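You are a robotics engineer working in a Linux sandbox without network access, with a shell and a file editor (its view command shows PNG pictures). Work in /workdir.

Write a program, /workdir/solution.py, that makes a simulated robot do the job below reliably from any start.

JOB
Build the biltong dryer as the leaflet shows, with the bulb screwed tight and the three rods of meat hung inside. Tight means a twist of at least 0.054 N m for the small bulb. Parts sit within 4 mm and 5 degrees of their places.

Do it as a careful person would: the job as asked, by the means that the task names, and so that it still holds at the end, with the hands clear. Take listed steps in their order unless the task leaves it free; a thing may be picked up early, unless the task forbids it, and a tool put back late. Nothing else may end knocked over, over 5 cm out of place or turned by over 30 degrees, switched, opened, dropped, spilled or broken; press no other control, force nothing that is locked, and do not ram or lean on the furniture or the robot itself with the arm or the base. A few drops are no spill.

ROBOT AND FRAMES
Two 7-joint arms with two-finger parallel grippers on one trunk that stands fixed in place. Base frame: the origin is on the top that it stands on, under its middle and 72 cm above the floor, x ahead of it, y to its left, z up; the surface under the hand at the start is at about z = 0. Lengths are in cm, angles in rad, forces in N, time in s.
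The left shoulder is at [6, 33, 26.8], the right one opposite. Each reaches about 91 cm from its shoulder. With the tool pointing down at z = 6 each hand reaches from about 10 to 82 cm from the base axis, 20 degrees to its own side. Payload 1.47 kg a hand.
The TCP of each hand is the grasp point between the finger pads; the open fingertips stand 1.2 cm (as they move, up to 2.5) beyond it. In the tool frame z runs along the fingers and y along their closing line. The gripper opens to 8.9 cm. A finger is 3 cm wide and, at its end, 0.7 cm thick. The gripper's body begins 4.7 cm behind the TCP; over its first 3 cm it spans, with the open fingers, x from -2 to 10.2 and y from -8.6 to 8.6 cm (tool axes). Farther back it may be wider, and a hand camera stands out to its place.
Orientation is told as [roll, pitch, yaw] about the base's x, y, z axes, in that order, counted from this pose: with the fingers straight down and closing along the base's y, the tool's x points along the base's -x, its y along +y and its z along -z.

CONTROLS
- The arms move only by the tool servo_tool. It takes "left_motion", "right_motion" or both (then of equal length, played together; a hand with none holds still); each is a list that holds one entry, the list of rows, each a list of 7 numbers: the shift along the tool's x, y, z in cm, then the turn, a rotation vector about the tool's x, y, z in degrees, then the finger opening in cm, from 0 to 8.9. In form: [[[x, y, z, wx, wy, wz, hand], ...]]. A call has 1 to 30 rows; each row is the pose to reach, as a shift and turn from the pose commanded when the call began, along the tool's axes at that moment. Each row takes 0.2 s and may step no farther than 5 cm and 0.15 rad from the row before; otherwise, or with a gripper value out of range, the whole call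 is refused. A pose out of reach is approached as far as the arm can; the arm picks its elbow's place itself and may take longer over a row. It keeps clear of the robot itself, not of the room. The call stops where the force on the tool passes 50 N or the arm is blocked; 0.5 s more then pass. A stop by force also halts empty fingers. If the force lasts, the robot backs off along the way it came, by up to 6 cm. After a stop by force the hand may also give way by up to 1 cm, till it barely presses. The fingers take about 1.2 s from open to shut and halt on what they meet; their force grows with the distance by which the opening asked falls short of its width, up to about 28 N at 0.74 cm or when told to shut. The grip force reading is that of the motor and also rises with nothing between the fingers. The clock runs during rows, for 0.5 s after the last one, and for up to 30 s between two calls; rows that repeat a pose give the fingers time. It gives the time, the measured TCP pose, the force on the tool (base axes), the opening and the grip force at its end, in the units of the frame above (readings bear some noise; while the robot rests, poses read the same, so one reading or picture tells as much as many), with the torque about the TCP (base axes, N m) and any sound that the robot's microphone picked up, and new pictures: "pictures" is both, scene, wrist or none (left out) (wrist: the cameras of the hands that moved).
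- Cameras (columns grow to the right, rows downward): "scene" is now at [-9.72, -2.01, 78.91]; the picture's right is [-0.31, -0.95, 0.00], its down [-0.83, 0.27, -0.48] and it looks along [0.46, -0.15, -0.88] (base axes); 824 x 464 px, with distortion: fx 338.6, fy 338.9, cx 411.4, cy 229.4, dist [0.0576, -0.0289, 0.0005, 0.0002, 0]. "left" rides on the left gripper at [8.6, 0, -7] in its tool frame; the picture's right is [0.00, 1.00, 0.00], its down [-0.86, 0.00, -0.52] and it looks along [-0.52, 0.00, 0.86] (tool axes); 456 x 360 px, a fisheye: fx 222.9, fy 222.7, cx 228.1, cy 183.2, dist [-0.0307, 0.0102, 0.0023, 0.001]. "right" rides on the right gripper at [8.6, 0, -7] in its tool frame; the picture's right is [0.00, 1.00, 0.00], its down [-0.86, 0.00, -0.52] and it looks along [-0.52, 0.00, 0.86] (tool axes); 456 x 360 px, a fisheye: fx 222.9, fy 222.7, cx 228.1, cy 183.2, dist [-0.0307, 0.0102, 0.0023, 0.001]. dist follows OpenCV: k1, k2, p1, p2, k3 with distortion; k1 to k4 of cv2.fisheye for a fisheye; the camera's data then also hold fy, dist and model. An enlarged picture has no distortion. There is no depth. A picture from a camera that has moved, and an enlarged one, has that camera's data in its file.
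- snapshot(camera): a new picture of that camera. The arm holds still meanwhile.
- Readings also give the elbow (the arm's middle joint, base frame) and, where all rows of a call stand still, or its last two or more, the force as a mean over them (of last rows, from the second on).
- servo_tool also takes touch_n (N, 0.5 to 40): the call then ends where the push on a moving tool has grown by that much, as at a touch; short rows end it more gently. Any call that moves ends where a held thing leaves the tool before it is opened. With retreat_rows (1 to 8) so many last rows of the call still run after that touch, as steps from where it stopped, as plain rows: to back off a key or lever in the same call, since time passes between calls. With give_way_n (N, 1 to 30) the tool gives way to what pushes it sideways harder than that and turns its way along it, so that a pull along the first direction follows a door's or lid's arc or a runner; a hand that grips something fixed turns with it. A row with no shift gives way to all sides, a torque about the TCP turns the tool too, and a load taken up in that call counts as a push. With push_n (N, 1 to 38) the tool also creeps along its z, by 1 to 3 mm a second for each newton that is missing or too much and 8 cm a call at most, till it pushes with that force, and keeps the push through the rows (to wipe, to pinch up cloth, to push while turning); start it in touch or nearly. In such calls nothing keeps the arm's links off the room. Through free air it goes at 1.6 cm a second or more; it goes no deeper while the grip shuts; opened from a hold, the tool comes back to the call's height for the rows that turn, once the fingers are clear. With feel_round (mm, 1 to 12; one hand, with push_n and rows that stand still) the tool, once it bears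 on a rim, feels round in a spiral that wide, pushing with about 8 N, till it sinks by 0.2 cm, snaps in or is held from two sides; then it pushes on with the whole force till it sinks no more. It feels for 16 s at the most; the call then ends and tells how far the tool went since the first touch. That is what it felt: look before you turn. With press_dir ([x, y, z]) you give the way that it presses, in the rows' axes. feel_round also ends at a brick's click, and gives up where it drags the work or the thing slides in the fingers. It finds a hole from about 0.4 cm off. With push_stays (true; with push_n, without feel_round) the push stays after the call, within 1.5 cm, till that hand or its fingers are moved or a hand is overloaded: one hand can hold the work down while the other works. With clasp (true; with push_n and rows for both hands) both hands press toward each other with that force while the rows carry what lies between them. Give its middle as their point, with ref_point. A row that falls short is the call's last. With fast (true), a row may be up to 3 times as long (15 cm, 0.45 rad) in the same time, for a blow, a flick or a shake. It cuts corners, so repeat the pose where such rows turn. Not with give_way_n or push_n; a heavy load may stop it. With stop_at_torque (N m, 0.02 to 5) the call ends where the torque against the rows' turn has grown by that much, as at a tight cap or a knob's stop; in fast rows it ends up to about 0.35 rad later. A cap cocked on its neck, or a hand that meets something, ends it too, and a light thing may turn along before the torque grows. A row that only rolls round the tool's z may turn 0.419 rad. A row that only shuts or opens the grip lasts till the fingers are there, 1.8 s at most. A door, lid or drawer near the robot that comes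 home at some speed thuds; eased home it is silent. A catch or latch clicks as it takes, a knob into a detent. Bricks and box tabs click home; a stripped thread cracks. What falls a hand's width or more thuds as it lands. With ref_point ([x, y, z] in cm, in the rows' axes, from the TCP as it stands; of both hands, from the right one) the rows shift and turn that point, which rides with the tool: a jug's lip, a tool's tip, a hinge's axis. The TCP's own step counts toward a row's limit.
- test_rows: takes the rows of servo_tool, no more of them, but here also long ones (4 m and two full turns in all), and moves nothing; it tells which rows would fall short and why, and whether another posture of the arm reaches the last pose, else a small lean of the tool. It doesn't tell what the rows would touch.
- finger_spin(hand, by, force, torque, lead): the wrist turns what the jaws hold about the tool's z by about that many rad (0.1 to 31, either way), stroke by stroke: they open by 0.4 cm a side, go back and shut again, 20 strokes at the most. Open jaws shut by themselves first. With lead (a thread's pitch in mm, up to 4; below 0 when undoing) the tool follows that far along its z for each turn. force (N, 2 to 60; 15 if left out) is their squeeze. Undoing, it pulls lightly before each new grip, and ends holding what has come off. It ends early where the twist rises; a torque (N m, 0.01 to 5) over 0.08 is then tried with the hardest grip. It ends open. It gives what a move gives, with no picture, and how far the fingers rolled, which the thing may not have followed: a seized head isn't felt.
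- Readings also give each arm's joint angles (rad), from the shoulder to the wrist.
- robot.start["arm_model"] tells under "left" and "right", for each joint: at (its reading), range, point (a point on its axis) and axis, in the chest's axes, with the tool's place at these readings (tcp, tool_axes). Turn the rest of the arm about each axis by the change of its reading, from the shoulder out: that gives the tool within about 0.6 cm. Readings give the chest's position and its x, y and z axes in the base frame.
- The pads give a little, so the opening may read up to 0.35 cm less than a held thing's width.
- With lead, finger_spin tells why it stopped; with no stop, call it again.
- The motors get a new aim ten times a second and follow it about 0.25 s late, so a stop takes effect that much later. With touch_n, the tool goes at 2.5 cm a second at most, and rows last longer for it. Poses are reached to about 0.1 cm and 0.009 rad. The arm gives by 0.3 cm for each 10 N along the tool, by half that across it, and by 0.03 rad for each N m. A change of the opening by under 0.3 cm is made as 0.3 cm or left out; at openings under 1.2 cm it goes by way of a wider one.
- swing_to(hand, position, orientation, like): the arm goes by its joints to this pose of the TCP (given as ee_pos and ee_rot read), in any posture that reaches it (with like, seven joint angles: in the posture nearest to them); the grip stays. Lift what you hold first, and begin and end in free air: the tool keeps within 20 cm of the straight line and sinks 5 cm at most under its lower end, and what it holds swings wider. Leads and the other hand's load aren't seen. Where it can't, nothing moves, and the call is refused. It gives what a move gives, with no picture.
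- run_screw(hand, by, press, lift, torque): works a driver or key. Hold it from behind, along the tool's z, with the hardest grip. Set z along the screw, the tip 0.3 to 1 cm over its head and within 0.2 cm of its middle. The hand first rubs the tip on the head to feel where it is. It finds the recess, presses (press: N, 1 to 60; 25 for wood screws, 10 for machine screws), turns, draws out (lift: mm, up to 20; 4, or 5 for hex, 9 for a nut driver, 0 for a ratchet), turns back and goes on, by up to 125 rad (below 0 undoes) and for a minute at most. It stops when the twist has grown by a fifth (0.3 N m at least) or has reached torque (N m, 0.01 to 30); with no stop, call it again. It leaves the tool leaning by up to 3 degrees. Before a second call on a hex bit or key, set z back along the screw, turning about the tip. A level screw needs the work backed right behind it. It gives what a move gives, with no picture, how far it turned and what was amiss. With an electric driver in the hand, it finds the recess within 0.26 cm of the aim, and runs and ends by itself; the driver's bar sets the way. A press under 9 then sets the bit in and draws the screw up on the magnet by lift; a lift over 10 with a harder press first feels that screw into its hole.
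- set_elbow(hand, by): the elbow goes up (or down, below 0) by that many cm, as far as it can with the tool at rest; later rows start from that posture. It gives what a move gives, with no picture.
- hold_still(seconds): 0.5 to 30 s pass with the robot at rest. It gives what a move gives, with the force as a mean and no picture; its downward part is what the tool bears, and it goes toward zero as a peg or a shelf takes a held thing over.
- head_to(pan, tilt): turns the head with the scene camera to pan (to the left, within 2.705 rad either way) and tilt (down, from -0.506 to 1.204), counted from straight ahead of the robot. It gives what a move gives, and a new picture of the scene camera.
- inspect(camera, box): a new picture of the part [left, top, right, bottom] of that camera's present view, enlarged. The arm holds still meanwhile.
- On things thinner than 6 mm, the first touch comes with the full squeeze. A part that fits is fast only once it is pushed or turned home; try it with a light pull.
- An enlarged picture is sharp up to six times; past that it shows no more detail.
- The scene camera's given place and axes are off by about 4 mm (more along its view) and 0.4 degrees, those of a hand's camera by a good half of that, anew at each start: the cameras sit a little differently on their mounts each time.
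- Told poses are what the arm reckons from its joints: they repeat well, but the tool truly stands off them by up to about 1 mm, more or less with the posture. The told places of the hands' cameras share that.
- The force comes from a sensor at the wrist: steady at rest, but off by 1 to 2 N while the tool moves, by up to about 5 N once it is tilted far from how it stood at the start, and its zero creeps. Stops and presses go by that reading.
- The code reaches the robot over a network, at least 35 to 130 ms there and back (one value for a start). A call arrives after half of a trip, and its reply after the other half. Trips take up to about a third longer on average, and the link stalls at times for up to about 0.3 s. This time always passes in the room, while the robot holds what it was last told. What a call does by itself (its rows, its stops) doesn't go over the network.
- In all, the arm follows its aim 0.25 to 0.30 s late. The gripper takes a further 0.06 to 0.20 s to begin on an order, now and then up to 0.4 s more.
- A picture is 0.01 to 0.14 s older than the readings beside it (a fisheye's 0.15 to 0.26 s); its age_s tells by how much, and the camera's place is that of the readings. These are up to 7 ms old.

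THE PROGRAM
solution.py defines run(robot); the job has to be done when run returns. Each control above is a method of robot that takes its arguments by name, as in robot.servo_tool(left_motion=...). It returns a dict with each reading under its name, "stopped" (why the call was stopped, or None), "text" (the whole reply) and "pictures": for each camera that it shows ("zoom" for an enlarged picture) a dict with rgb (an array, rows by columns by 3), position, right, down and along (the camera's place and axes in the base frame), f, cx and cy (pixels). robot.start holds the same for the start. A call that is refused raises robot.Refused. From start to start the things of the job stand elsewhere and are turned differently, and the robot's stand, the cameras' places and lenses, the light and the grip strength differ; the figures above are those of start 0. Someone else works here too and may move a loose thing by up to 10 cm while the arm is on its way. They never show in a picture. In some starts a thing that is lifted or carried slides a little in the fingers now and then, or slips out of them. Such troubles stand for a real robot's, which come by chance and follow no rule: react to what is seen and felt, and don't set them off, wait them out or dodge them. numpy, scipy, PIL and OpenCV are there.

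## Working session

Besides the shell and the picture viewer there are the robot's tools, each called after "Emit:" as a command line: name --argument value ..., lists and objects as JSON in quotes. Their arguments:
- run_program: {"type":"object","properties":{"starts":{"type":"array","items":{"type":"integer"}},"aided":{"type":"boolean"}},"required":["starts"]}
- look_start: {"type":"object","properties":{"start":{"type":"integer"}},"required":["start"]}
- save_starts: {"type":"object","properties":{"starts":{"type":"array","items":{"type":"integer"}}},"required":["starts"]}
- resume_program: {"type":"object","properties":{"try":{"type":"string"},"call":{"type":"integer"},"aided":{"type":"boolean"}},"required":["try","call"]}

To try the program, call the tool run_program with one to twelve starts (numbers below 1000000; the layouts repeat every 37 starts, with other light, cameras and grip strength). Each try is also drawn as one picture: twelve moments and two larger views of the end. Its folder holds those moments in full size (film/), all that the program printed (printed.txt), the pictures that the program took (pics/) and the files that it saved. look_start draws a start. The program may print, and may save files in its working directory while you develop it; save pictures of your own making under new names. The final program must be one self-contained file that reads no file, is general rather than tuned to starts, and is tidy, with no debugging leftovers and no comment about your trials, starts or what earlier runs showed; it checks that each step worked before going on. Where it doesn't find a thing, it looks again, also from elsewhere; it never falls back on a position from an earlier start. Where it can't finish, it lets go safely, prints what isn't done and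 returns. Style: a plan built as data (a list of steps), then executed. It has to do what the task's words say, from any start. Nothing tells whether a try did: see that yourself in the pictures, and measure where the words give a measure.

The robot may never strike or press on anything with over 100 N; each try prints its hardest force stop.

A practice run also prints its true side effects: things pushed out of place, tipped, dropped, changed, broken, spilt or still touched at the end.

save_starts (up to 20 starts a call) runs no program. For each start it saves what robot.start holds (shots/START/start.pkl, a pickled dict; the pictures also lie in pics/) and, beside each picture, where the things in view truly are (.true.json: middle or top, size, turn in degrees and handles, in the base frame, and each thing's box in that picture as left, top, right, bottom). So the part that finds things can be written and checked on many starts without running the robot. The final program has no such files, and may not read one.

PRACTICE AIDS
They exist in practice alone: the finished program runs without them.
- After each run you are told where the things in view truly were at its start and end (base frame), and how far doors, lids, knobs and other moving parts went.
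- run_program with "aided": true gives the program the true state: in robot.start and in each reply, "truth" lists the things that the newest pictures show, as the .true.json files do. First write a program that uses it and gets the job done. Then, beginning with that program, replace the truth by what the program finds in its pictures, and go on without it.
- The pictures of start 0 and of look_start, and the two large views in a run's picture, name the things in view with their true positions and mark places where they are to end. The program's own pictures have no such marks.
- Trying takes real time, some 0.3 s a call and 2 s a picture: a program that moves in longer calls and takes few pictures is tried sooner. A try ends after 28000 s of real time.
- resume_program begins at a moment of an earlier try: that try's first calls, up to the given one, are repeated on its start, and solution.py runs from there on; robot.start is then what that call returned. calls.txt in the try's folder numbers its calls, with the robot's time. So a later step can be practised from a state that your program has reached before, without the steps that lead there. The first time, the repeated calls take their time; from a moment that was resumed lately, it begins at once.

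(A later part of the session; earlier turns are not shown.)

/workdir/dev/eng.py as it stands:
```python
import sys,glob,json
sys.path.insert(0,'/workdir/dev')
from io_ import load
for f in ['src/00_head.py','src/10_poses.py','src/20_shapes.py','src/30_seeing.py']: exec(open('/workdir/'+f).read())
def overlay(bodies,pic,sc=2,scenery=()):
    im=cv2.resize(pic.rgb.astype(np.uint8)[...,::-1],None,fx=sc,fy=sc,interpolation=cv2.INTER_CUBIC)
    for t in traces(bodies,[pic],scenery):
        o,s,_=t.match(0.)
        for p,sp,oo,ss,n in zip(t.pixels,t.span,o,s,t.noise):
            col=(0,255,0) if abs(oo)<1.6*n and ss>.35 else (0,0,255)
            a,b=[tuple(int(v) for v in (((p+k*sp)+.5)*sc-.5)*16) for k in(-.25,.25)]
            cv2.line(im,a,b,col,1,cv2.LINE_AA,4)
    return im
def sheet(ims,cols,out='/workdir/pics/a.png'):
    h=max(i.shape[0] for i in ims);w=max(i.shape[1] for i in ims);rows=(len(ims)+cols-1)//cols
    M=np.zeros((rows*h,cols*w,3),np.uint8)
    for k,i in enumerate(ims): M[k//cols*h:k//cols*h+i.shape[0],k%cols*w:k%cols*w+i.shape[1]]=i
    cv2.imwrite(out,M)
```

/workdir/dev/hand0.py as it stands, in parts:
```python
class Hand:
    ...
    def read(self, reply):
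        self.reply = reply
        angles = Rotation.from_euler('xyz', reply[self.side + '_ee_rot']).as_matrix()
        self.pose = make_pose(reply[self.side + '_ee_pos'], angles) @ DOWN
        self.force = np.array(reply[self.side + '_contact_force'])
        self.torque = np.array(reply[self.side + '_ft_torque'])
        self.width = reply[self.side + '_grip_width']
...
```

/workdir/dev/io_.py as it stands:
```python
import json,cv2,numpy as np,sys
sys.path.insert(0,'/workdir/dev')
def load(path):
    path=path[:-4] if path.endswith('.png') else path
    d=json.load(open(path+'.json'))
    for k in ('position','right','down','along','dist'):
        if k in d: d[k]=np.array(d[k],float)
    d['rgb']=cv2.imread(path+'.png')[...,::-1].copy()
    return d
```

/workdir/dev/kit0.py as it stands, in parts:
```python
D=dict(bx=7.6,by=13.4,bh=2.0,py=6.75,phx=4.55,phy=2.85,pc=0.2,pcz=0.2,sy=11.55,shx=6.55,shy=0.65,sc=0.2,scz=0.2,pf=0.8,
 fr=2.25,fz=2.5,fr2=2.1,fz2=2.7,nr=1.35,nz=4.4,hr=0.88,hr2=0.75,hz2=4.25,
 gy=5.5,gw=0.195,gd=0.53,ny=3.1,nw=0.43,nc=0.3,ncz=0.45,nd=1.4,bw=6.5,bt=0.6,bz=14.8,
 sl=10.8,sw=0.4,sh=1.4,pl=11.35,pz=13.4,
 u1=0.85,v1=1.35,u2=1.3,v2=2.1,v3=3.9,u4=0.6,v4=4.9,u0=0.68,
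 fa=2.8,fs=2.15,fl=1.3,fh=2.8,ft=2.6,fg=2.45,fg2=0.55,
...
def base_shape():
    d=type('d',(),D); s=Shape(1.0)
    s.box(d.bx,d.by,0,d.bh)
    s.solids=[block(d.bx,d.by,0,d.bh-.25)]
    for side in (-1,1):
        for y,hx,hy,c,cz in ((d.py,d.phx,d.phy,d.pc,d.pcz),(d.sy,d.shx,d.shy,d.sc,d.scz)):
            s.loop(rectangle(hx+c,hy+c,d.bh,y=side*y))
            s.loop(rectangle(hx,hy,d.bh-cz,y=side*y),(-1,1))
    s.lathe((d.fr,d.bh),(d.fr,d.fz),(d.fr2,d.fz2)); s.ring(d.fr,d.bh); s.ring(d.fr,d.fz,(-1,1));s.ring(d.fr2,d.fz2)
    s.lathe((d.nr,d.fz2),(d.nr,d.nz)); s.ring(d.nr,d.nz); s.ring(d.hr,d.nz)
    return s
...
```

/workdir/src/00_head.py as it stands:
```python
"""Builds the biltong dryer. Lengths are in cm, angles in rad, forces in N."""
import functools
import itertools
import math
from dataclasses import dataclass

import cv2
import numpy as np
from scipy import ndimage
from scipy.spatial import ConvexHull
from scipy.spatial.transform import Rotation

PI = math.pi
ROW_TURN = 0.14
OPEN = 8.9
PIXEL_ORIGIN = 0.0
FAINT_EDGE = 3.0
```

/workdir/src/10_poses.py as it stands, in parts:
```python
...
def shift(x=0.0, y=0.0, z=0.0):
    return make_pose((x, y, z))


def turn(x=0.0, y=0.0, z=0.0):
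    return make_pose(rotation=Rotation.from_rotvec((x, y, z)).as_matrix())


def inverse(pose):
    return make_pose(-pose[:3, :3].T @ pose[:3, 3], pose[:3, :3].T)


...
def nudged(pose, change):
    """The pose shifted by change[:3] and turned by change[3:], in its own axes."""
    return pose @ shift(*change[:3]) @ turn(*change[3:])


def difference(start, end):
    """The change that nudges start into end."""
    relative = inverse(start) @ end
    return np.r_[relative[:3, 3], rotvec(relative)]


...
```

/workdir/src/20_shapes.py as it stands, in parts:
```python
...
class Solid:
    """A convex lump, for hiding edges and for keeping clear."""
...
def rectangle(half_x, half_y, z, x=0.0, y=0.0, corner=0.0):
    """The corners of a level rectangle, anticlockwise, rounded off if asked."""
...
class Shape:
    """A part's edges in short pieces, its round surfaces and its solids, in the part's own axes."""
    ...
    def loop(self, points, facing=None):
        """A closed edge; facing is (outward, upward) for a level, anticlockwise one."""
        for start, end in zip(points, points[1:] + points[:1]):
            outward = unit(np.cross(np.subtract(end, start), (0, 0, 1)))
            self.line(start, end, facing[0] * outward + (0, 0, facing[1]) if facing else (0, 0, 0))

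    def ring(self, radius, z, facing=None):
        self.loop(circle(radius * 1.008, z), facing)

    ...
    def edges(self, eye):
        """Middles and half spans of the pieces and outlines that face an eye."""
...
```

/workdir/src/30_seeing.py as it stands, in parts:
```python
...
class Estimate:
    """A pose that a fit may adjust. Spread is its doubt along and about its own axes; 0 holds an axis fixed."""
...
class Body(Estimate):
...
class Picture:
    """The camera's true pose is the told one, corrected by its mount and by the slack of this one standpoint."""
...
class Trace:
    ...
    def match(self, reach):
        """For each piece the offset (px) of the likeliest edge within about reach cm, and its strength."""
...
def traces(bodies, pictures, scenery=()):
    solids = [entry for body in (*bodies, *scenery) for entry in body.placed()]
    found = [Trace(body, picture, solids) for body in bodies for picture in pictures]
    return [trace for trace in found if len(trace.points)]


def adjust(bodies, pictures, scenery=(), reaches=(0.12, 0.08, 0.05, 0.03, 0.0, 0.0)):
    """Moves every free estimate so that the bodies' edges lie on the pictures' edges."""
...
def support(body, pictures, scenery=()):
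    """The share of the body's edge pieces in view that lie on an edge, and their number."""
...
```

View /workdir/pics/a.png

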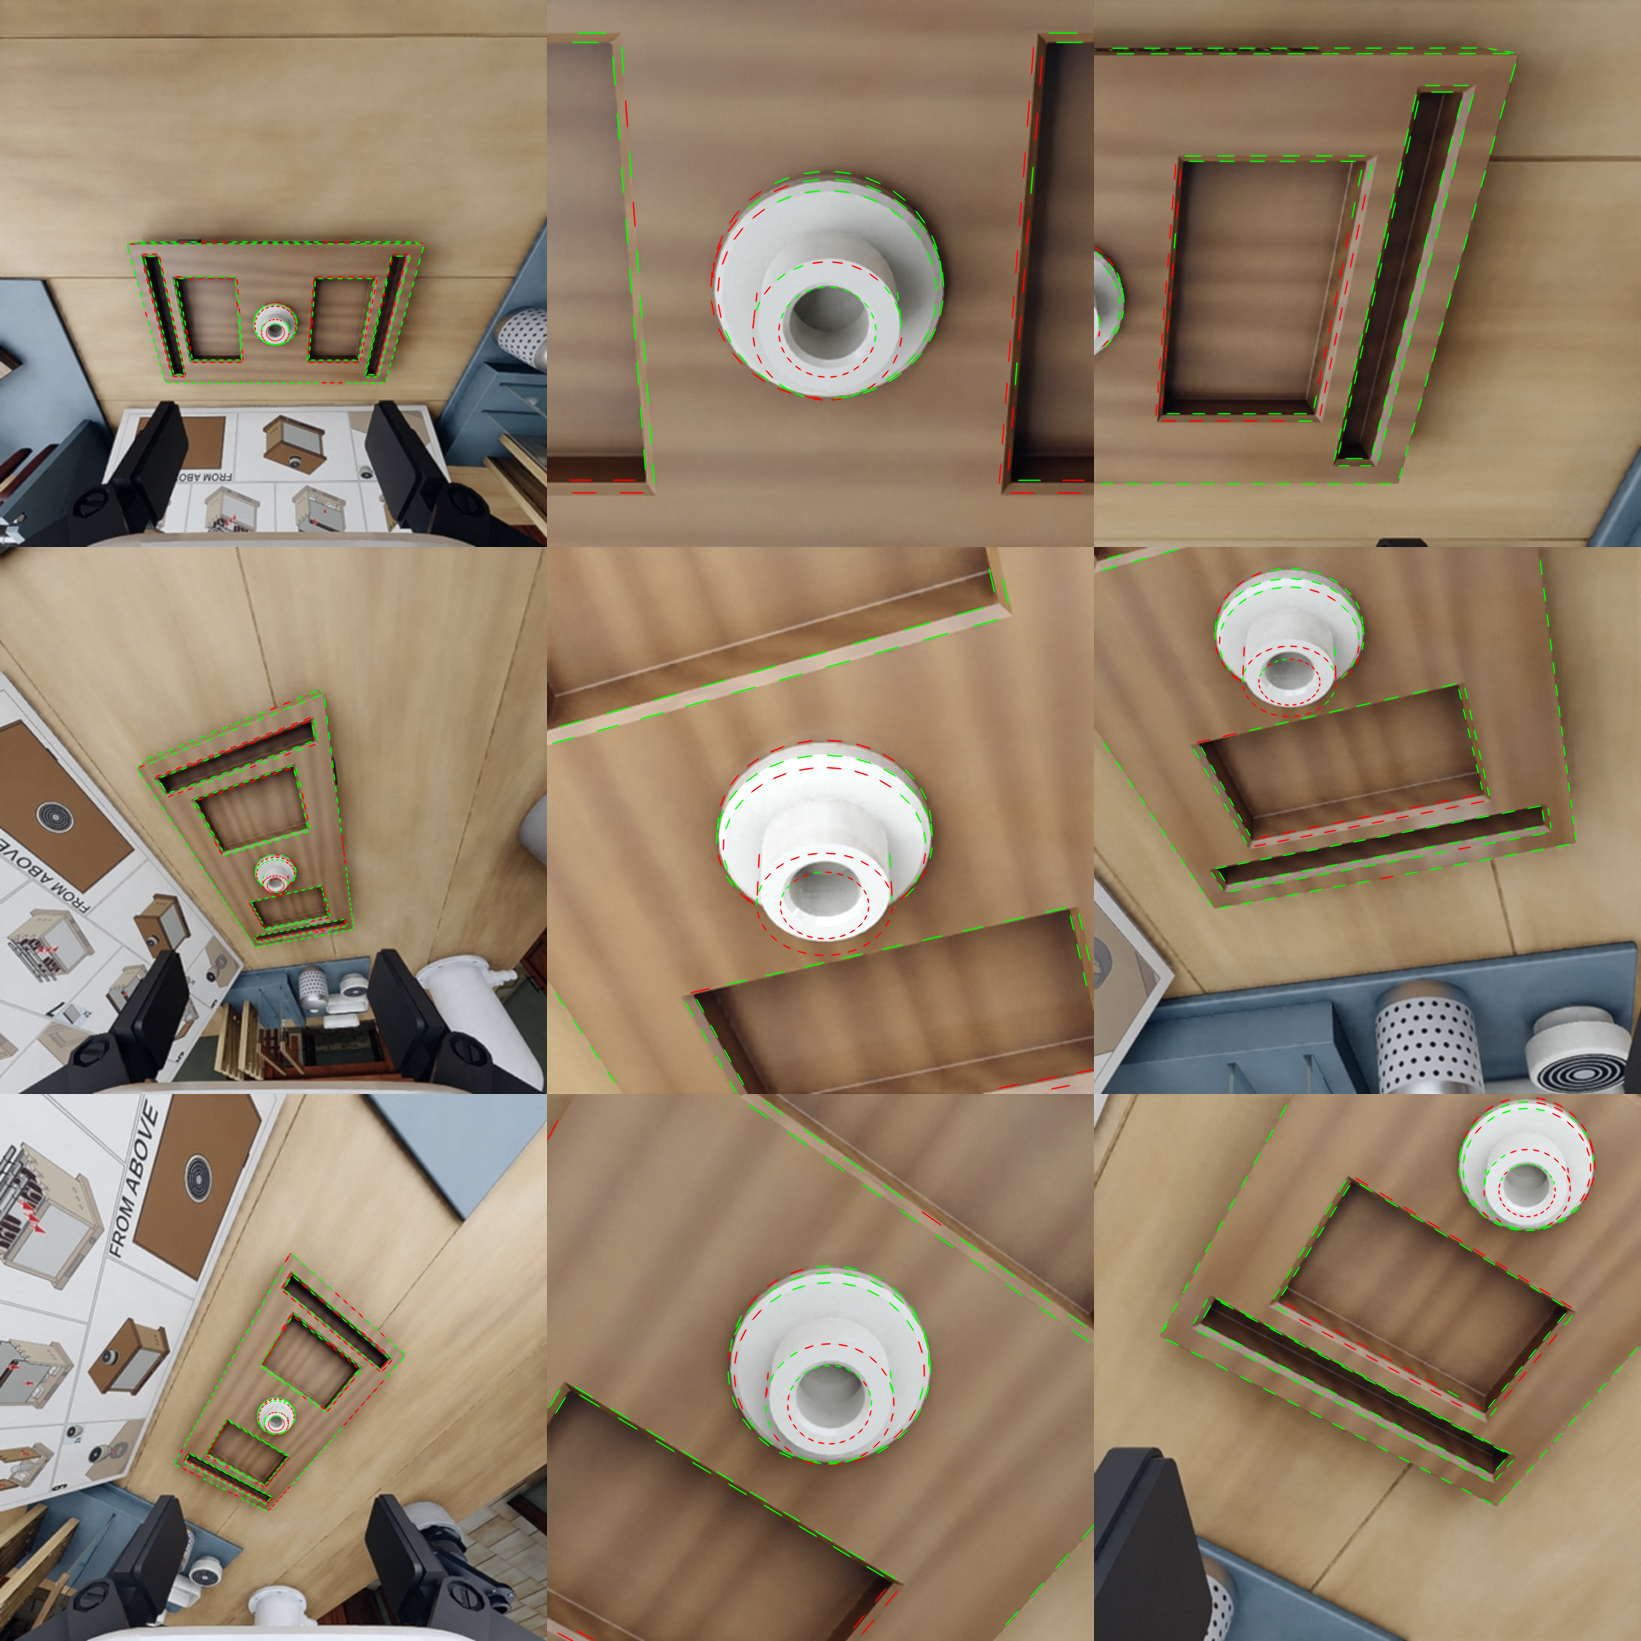

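```bash
cd /workdir && cat > dev/refine.py <<'E'
np.set_printoptions(precision=4,suppress=True,linewidth=160)
def refine(pairs, pictures, names, reaches=(.15,.12,.1,.08,.06,.05,.04,.03,.02,0,0,0), scenery=(), doubt=0.25):
    """pairs: [(body,builder)]"""
    bodies=[b for b,_ in pairs]; builder={id(b):f for b,f in pairs}
    free = {id(e): e for e in (*bodies, *(p.mount for p in pictures), *(p.slack for p in pictures)) if e.spread.any()}
    column = {key: 6 * k for k, key in enumerate(free)}
    n0=6*len(free); D0={n:D[n] for n in names}
    stiffness = np.concatenate([1 / np.maximum(e.spread, 1e-6) ** 2 for e in free.values()]+[np.full(len(names),1/doubt**2)])
    for reach in reaches:
        for b in bodies: b.shape=builder[id(b)]()
        pert={}
        for n in names:
            D[n]+=1e-5
            for f in set(builder.values()): pert[n,f]=f()
            D[n]-=1e-5
        S=[];O=[];ST=[];W=[];N=[]
        for t in traces(bodies,pictures,scenery):
            slope=np.zeros((len(t.points),len(stiffness)))
            for e,part in ((t.body,t.by_body),(t.picture.mount,t.by_camera),(t.picture.slack,t.by_camera)):
                if id(e) in column: slope[:,column[id(e)]:column[id(e)]+6]=part
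            eye=(inverse(t.body.pose)@t.picture.pose)[:3,3]
            m0=t.body.shape.edges(eye)[0]
            idx=[np.argmin(np.abs(m0-p).sum(1)) for p in t.points]
            for k,n in enumerate(names):
                m1=pert[n,builder[id(t.body)]].edges(eye)[0]
                if m1.shape==m0.shape:
                    d=(m1-m0)[idx]/1e-5
                    if np.abs(d).max()<50: slope[:,n0+k]=(d*t.by_body[:,:3]).sum(1)
            o,s,w=t.match(reach)
            S.append(slope);O.append(o);ST.append(s);W.append(w);N.append(t.noise)
        slope=np.vstack(S);offset,strength,width,noise=map(np.concatenate,(O,ST,W,N))
        pull=np.concatenate([difference(e.pose,e.prior) for e in free.values()]+[[D0[n]-D[n] for n in names]])
        change=np.zeros(len(stiffness))
        for tight in (1,.7,.5,.5):
            miss=(offset-slope@change)/np.maximum(width*tight,noise)
            weight=strength/(1+miss**2/2)**2/(2*noise)**2
            H=slope.T@(slope*weight[:,None])+np.diag(stiffness)
            change=np.linalg.solve(H,slope.T@(weight*offset)+stiffness*pull)
        for key,e in free.items(): e.pose=nudged(e.pose,change[column[key]:column[key]+6])
        for k,n in enumerate(names): D[n]+=change[n0+k]
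    for b in bodies: b.shape=builder[id(b)]()
    sd=np.sqrt(np.diag(np.linalg.inv(H)))[n0:]
    print(', '.join('%s=%.3f(%.3f)'%(n,D[n],s) for n,s in zip(names,sd)))
    for b in bodies: print('  body',difference(np.eye(4),b.pose),support(b,pictures,scenery))
E
cat > dev/t1.py <<'E'
exec(open('/workdir/dev/eng.py').read()); exec(open('/workdir/dev/kit0.py').read()); exec(open('/workdir/dev/refine.py').read())
import time
PIXEL_ORIGIN=float(sys.argv[1])
R='/workdir/runs/012_start30/pics/'
groups=[(17,18,20),(26,27,28),(33,34,35),(40,41,42),(50,51,52)]
mount=Estimate(np.eye(4),[.25,.25,.3,.005,.005,.005])
pics=[]
for g in groups:
    sl=Estimate(np.eye(4),[.04,.04,.04,.001,.001,.001])
    pics+=[Picture(load(R+'%03d_zoom'%n),mount,sl) for n in g]
D.update(bh=2.2,fz=2.6,fz2=2.75,hr=.75)
base=Body(base_shape(),shift(31.1,-3.55,0),[1,1,.001,.0001,.0001,.05])
adjust([base],pics,reaches=(.4,.3,.2,.12,.08,.05,.03,0,0))
refine([(base,base_shape)],pics,'bx by bh py phx phy pc pcz sy shx shy sc scz fr fz fr2 fz2 nr nz hr'.split())
print(difference(np.eye(4),mount.pose))
for p in pics[::3]: print(difference(np.eye(4),p.slack.pose))
sheet([overlay([base],pics[k],1.4) for k in (1,4,10,2,5,11)],3)
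E
python3 dev/t1.py 0.5; python3 dev/t1.py 0
```

```text
bx=7.537(0.051), by=13.320(0.091), bh=2.262(0.045), py=6.766(0.046), phx=4.549(0.031), phy=2.861(0.020), pc=0.197(0.006), pcz=0.222(0.011), sy=11.446(0.078), shx=6.516(0.046), shy=0.632(0.007), sc=0.197(0.008), scz=0.226(0.012), fr=2.208(0.015), fz=2.658(0.047), fr2=2.211(0.016), fz2=2.659(0.047), nr=1.296(0.010), nz=4.248(0.050), hr=0.686(0.008)
  body [31.1043 -3.5534  0.     -0.      0.      0.0001] (0.84191355026712, 4118)
[-0.1414  0.1051 -0.1759 -0.0045 -0.0026  0.0027]
[-0.0063  0.0021  0.0122 -0.0003 -0.0001  0.0001]
[ 0.0318 -0.0432 -0.0468  0.0003  0.0002  0.0001]
[-0.0566  0.0503  0.0178 -0.0008 -0.0009 -0.0006]
[0.0344 0.0212 0.0069 0.0001 0.0005 0.0004]
[-0.007  -0.0277  0.0067  0.0005  0.0002  0.0001]
bx=7.530(0.051), by=13.307(0.091), bh=2.284(0.044), py=6.761(0.046), phx=4.543(0.031), phy=2.857(0.020), pc=0.199(0.006), pcz=0.213(0.011), sy=11.440(0.078), shx=6.507(0.045), shy=0.630(0.007), sc=0.197(0.008), scz=0.220(0.012), fr=2.204(0.015), fz=2.687(0.046), fr2=2.208(0.016), fz2=2.687(0.046), nr=1.304(0.011), nz=4.208(0.049), hr=0.714(0.007)
  body [31.1035 -3.5489  0.     -0.      0.     -0.0002] (0.8269929731039496, 4127)
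[-0.1361  0.1116 -0.1685 -0.0054 -0.0021  0.0035]
[-0.0105  0.0009  0.0074 -0.0002  0.0002  0.0001]
[ 0.0349 -0.0386 -0.0321  0.0003  0.0001  0.0002]
[-0.054   0.043   0.0105 -0.001  -0.0011 -0.0008]
[0.034  0.0208 0.0072 0.0001 0.0004 0.0004]
[-0.0079 -0.0232  0.0039  0.0005  0.0003  0.0001]
```

View /workdir/pics/a.png

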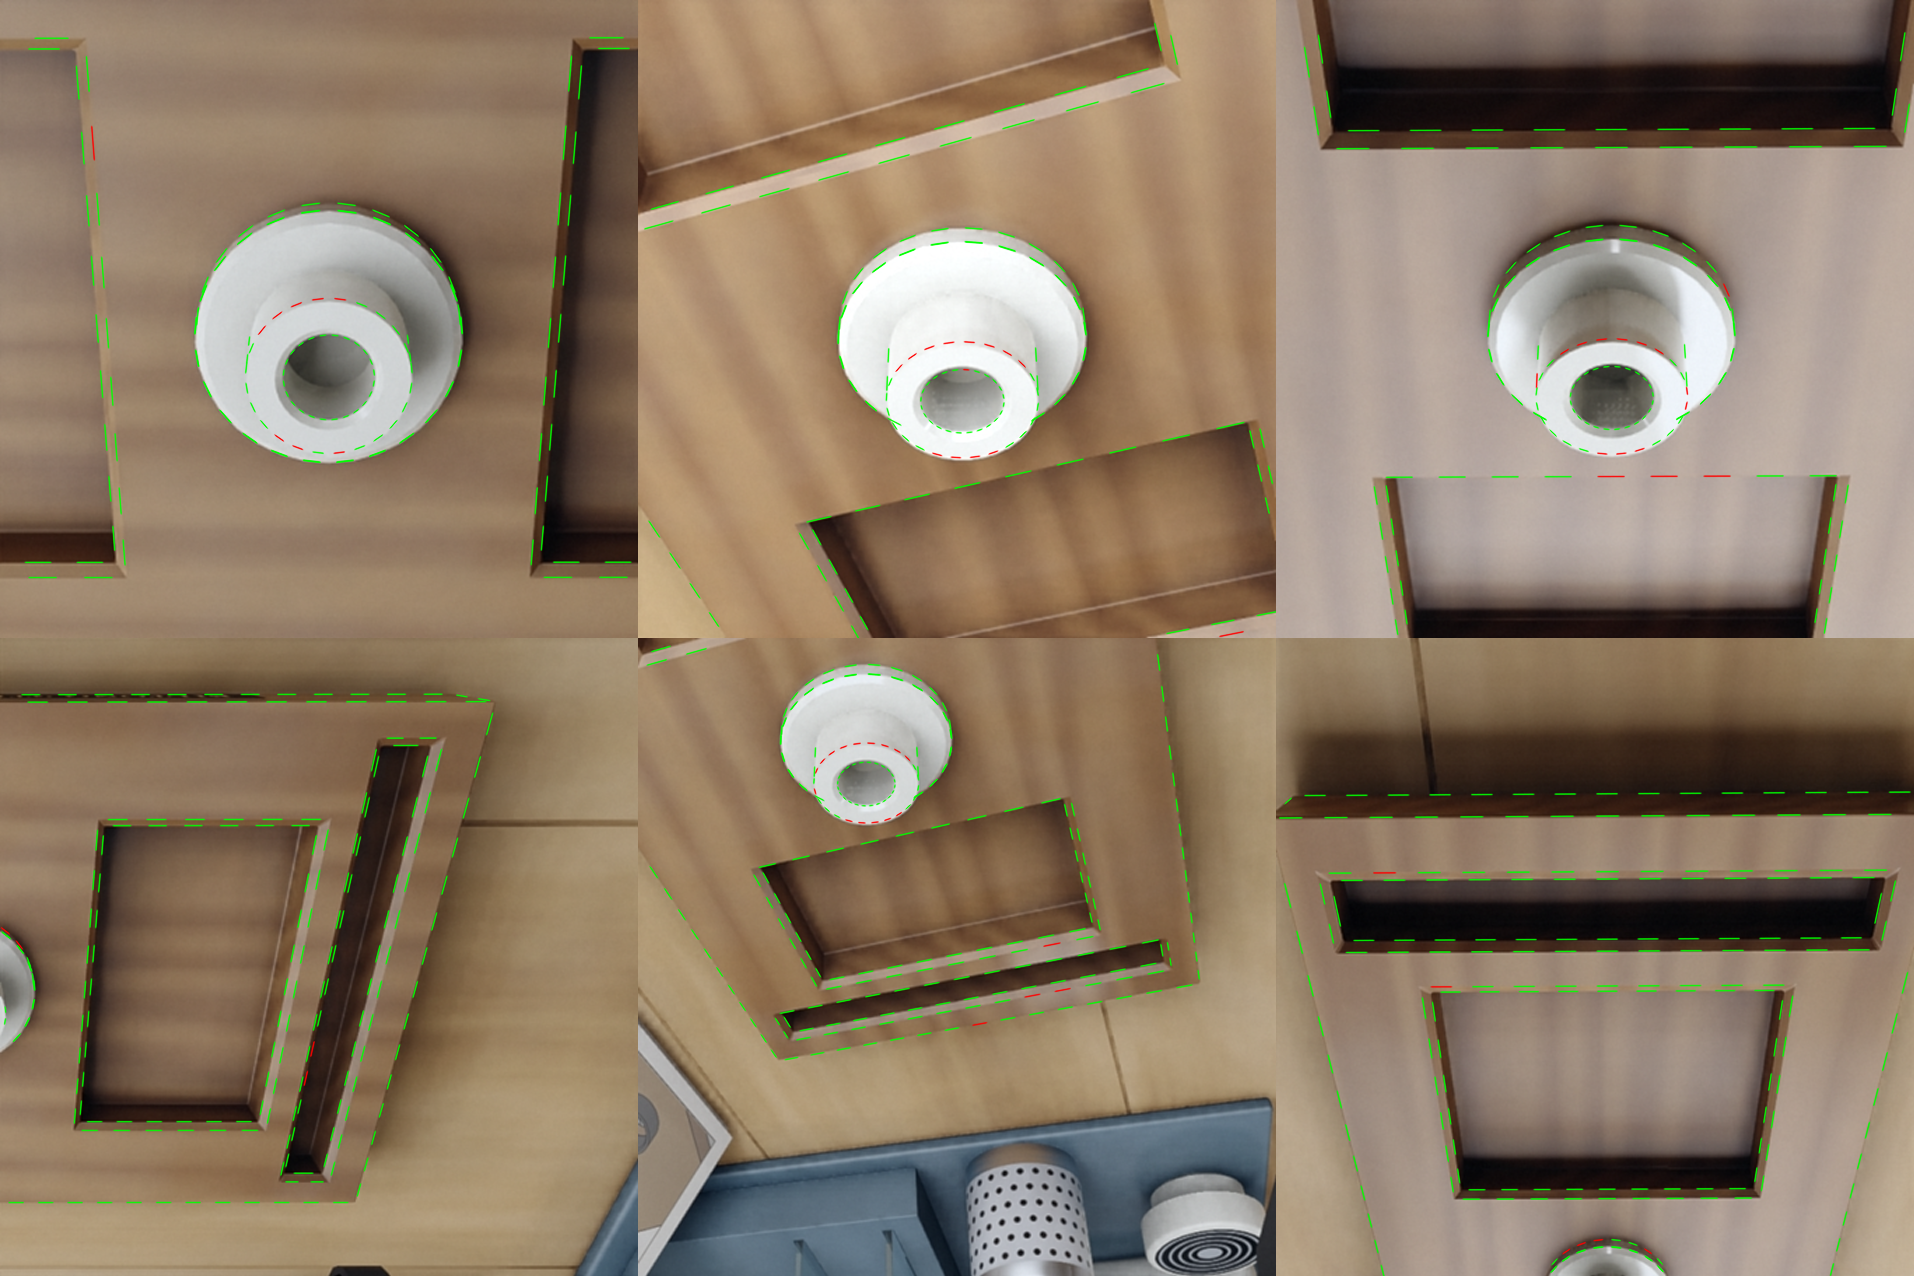

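```bash
cd /workdir && python3 - <<'E'
import re
s=open('dev/kit0.py').read()
s=s.replace("s.ring(d.nr,d.nz); s.ring(d.hr,d.nz)","s.ring(d.nr,d.nz); s.ring(d.hr,d.nz); s.ring(d.hr2,d.hz2)")
open('dev/kit0.py','w').write(s)
E
cat > dev/t1.py <<'E'
exec(open('/workdir/dev/eng.py').read()); exec(open('/workdir/dev/kit0.py').read()); exec(open('/workdir/dev/refine.py').read())
import time
PIXEL_ORIGIN=float(sys.argv[1])
R='/workdir/runs/012_start30/pics/'
groups=[(17,18,20),(26,27,28),(33,34,35),(40,41,42),(50,51,52)]
mount=Estimate(np.eye(4),[.25,.25,.3,.005,.005,.005])
pics=[]
for g in groups:
    sl=Estimate(np.eye(4),[.04,.04,.04,.001,.001,.001])
    pics+=[Picture(load(R+'%03d_zoom'%n),mount,sl) for n in g]
D.update(bh=2.2,fz=2.6,fz2=2.85,fr=2.22,fr2=2.05,hr=.85,hr2=.7,nr=1.3,nz=4.3,hz2=4.15,sy=11.5,py=6.8)
base=Body(base_shape(),shift(31.1,-3.55,0),[1,1,.001,.0001,.0001,.05])
adjust([base],pics,reaches=(.4,.3,.2,.12,.08,.05,.03,0,0))
refine([(base,base_shape)],pics,'bx bh py phx phy pc pcz sy shx shy sc scz fr fz fr2 fz2 nr nz hr hr2 hz2'.split(),reaches=(.05,.04,.03,.02,0,0,0,0))
print(difference(np.eye(4),mount.pose))
for p in pics:
    t=traces([base],[p])[0]; o,s,_=t.match(0); ok=(abs(o)<2*t.noise)&(s>.35)
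    print(round(p.data['f']),np.linalg.lstsq(t.normal[ok],o[ok],rcond=None)[0].round(2),round(o[ok].std(),2),end=' | ')
print()
sheet([overlay([base],pics[k],1.4) for k in (1,4,10,7,13,14)],3)
E
python3 dev/t1.py 0; python3 dev/t1.py 0.5
```

```text
bx=7.583(0.007), bh=2.275(0.043), py=6.808(0.005), phx=4.574(0.006), phy=2.876(0.005), pc=0.201(0.006), pcz=0.213(0.011), sy=11.519(0.007), shx=6.551(0.013), shy=0.633(0.005), sc=0.200(0.007), scz=0.221(0.012), fr=2.220(0.004), fz=2.678(0.044), fr2=2.075(0.007), fz2=2.865(0.045), nr=1.304(0.005), nz=4.298(0.044), hr=0.838(0.006), hr2=0.700(0.250), hz2=4.150(0.250)
  body [31.1024 -3.5479  0.     -0.      0.     -0.0003] (0.7955576785287796, 4187)
[-0.1398  0.128  -0.3536 -0.0057 -0.002   0.0038]
205 [-0.14 -0.23] 0.4 | 1100 [0.17 0.27] 0.55 | 634 [0.02 0.01] 0.33 | 206 [-0.09 -0.09] 0.34 | 1097 [0.01 0.23] 0.47 | 756 [0.04 0.02] 0.25 | 205 [-0.09 -0.15] 0.37 | 1098 [ 0.7  -0.09] 0.68 | 738 [-0.24  0.18] 0.59 | 206 [-0.09 -0.03] 0.35 | 1097 [0.1  0.19] 0.43 | 576 [ 0.   -0.01] 0.38 | 206 [-0.12 -0.11] 0.38 | 1097 [0.06 0.11] 0.47 | 595 [0.09 0.06] 0.32 | 
bx=7.582(0.006), bh=2.245(0.044), py=6.806(0.005), phx=4.575(0.006), phy=2.878(0.005), pc=0.199(0.006), pcz=0.223(0.011), sy=11.513(0.007), shx=6.554(0.013), shy=0.635(0.005), sc=0.198(0.007), scz=0.228(0.012), fr=2.221(0.004), fz=2.641(0.046), fr2=2.120(0.007), fz2=2.891(0.047), nr=1.303(0.005), nz=4.263(0.045), hr=0.837(0.007), hr2=0.700(0.250), hz2=4.150(0.250)
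  body [31.1015 -3.5523  0.     -0.      0.     -0.0002] (0.801148600143575, 4179)
[-0.1333  0.1084 -0.3269 -0.0048 -0.0029  0.0028]
205 [0.1 0. ] 0.36 | 1100 [-0.16  0.18] 0.59 | 634 [-0.01 -0.08] 0.39 | 206 [0.09 0.15] 0.37 | 1097 [-0.26 -0.06] 0.54 | 756 [ 0.   -0.02] 0.35 | 205 [ 0.08 -0.02] 0.34 | 1098 [ 0.34 -0.37] 0.63 | 738 [-0.19  0.15] 0.57 | 206 [0.09 0.17] 0.36 | 1097 [-0.11 -0.07] 0.57 | 576 [-0.04 -0.17] 0.38 | 206 [0.09 0.04] 0.35 | 1097 [-0.25 -0.08] 0.52 | 595 [0.09 0.07] 0.34 | 
```

View /workdir/pics/a.png

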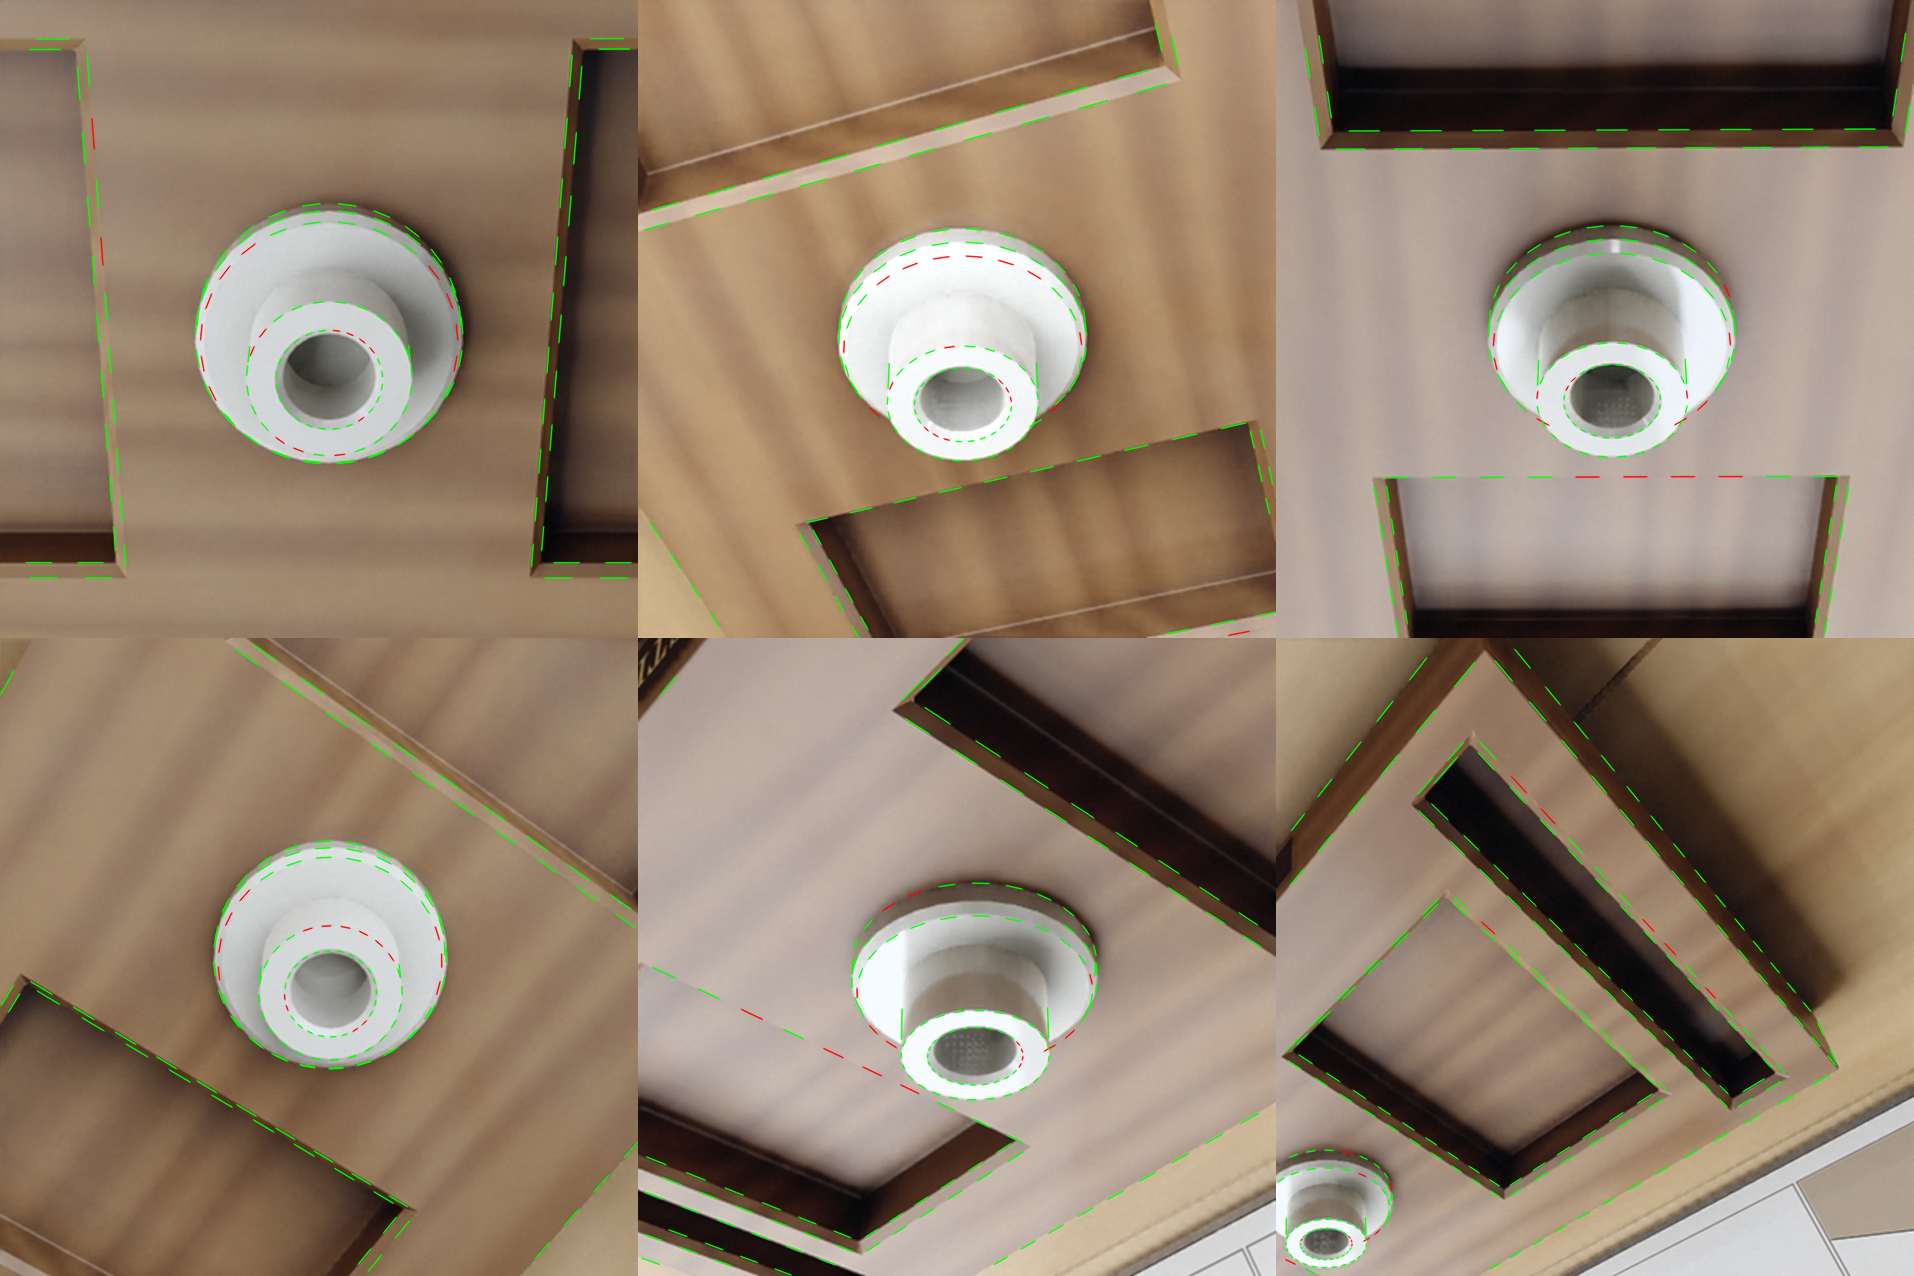

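```bash
cd /workdir && sed -i 's/PIXEL_ORIGIN = 0.0/PIXEL_ORIGIN = 0.25/' src/00_head.py && cat >> dev/kit0.py <<'E'
D.update(bx=7.58,bh=2.3,py=6.8,phx=4.575,phy=2.875,pc=.2,pcz=.22,sy=11.515,shx=6.55,shy=.635,sc=.2,scz=.22,fr=2.22,fz=2.7,fr2=2.08,fz2=2.9,nr=1.3,nz=4.3,hr=.84)
E
cat > dev/t2.py <<'E'
exec(open('/workdir/dev/eng.py').read()); exec(open('/workdir/dev/kit0.py').read()); exec(open('/workdir/dev/refine.py').read())
R='/workdir/runs/012_start30/pics/'
mount=Estimate(nudged(np.eye(4),[-.136,.118,-.37,-.0052,-.0025,.0033]))
def P(*ns,m=mount): return [Picture(load(R+'%03d_zoom'%n),m,Estimate(np.eye(4),[.04,.04,.04,.001,.001,.001])) for n in ns]
ims=[]
S=[.5,.5,.001,.0001,.0001,.0001]
for name,f,pose,ps,names in [('bulb',bulb_shape,shift(33.6,30.9,.8),P(61,69),'u1 v1 u2 v2 v3 u4'),
   ('guard',guard_shape,shift(32.4,24,.7),P(75,81),'gr gh gt gb gu'),('fan',fan_shape,shift(24.8,28.5,.7),P(89,97),'fa fs fl fh fg fg2'),
   ('dish',dish_shape,shift(27.2,37.3,.7)@turn(z=math.radians(-4)),P(104,112),'dx dy dc dw dh')]:
    b=Body(f(),pose,S[:5]+[.05*(name=='dish')])
    adjust([b],ps); print(name); refine([(b,f)],ps,names.split(),reaches=(.1,.08,.05,.04,.03,.02,0,0,0))
    ims+=[overlay([b],p,1.05) for p in ps]
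sheet(ims,4)
E
python3 dev/t2.py
```

```text
bulb
u1=0.911(0.094), v1=1.387(0.137), u2=1.277(0.009), v2=1.994(0.052), v3=3.780(0.045), u4=0.636(0.018)
  body [33.5336 30.8219  0.8     0.      0.      0.    ] (0.7452229299363057, 157)
guard
gr=2.578(0.010), gh=6.295(0.050), gt=2.352(0.019), gb=1.197(0.048), gu=5.690(0.054)
  body [32.2816 23.9002  0.7     0.     -0.     -0.    ] (0.64, 200)
fan
fa=2.787(0.010), fs=2.150(0.250), fl=1.370(0.042), fh=2.848(0.025), fg=2.402(0.010), fg2=0.566(0.009)
  body [24.7389 28.4058  0.7    -0.      0.      0.    ] (0.96, 175)
dish
dx=4.462(0.017), dy=2.792(0.014), dc=0.700(0.048), dw=0.174(0.014), dh=2.587(0.041)
  body [27.1404 37.2946  0.7    -0.     -0.     -0.0665] (0.7905759162303665, 191)
```

View /workdir/pics/a.png

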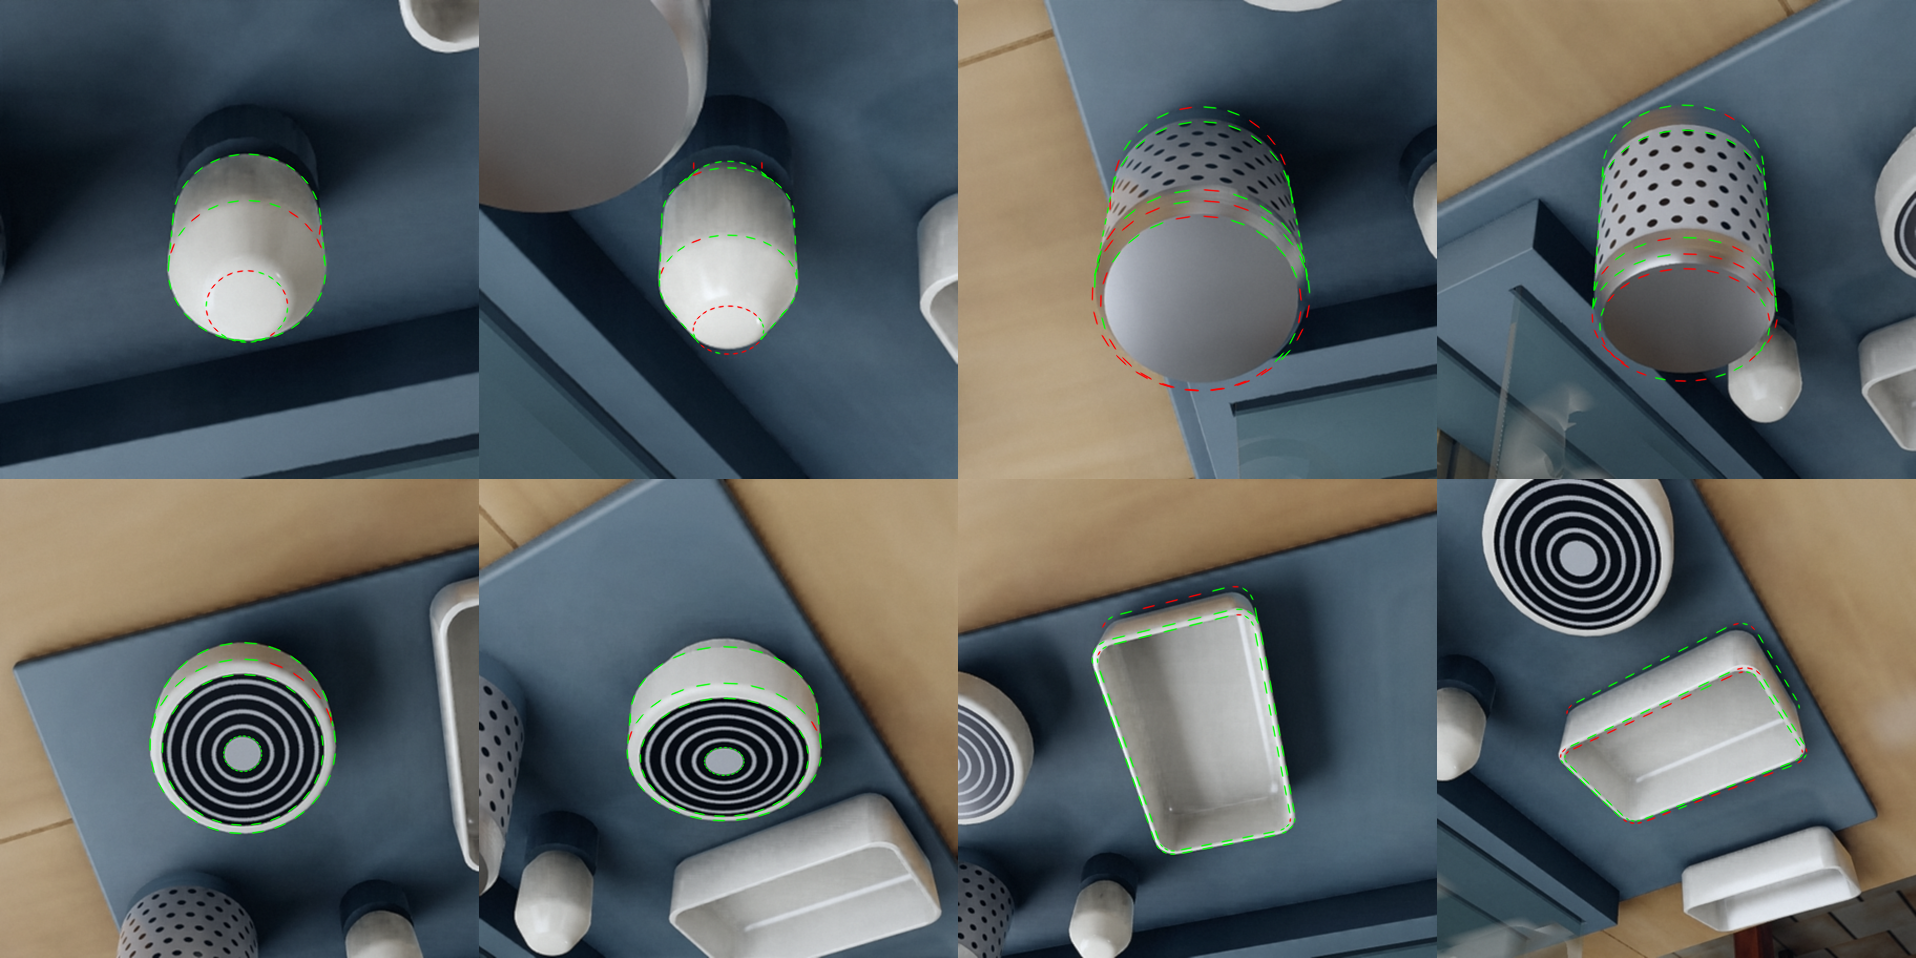

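```bash
cd /workdir && cat >> dev/kit0.py <<'E'
D.update(db=.25,dz=.3,gt=2.25,gh=6.25,gb=1.2,gu=5.7)
def dish_shape():
    d=type('d',(),D); s=Shape(0.8)
    a,b=rectangle(d.dx,d.dy,d.dz,corner=d.dc),rectangle(d.dx,d.dy,d.dh,corner=d.dc)
    s.loop(a);s.loop(b);s.loop(rectangle(d.dx-d.dw,d.dy-d.dw,d.dh,corner=d.dc-d.dw)); s.solids.append(Solid(a+b))
    return s
E
cat > dev/t2.py <<'E'
exec(open('/workdir/dev/eng.py').read()); exec(open('/workdir/dev/kit0.py').read()); exec(open('/workdir/dev/refine.py').read())
R='/workdir/runs/012_start30/pics/'
mount=Estimate(nudged(np.eye(4),[-.136,.118,-.37,-.0052,-.0025,.0033]))
def P(*ns,m=mount): return [Picture(load(R+'%03d_zoom'%n),m,Estimate(np.eye(4),[.04,.04,.04,.001,.001,.001])) for n in ns]
ims=[]
S=[.5,.5,.2,.0001,.0001,.0001]
for name,f,pose,ps,names in [
   ('guard',guard_shape,shift(32.3,23.9,.55),P(75,81),'gr gh gt gb gu'),
   ('dish',dish_shape,shift(27.15,37.3,.6)@turn(z=math.radians(-4)),P(104,112),'dx dy dc dw dz'),
   ('board',board_shape,shift(47.85,33.85,.6)@turn(z=math.radians(-4)),P(119,126),'gy gw gd ny nw nc ncz nd bw bt'),
   ('pane',pane_shape,shift(39.25,34.45,.6)@turn(z=math.radians(-4)),P(133,140),'sl sw sh')]:
    b=Body(f(),pose,S[:5]+[.05*(name!='guard')])
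    adjust([b],ps); print(name); refine([(b,f)],ps,names.split(),reaches=(.1,.08,.05,.04,.03,.02,0,0,0))
    ims+=[overlay([b],p,1.05) for p in ps]
sheet(ims,4)
E
python3 dev/t2.py
```

```text
guard
gr=2.586(0.012), gh=6.071(0.048), gt=2.291(0.013), gb=1.208(0.044), gu=5.622(0.038)
  body [32.2846 23.9048  0.4412 -0.     -0.     -0.    ] (0.8585858585858586, 198)
dish
dx=4.501(0.020), dy=2.811(0.014), dc=0.775(0.044), dw=0.196(0.013), dz=0.292(0.047)
  body [27.1939 37.2549  0.5858 -0.      0.     -0.0669] (0.9214659685863874, 191)
board
gy=5.484(0.017), gw=0.178(0.009), gd=0.543(0.036), ny=3.192(0.018), nw=0.463(0.030), nc=0.281(0.034), ncz=0.454(0.131), nd=1.417(0.077), bw=6.453(0.021), bt=0.604(0.008)
  body [47.7727 33.8643  0.6213 -0.      0.     -0.0663] (0.8456973293768546, 337)
pane
sl=10.836(0.074), sw=0.401(0.012), sh=1.290(0.062)
  body [39.2395 34.6099  0.4538 -0.      0.     -0.0659] (0.9366197183098591, 142)
```

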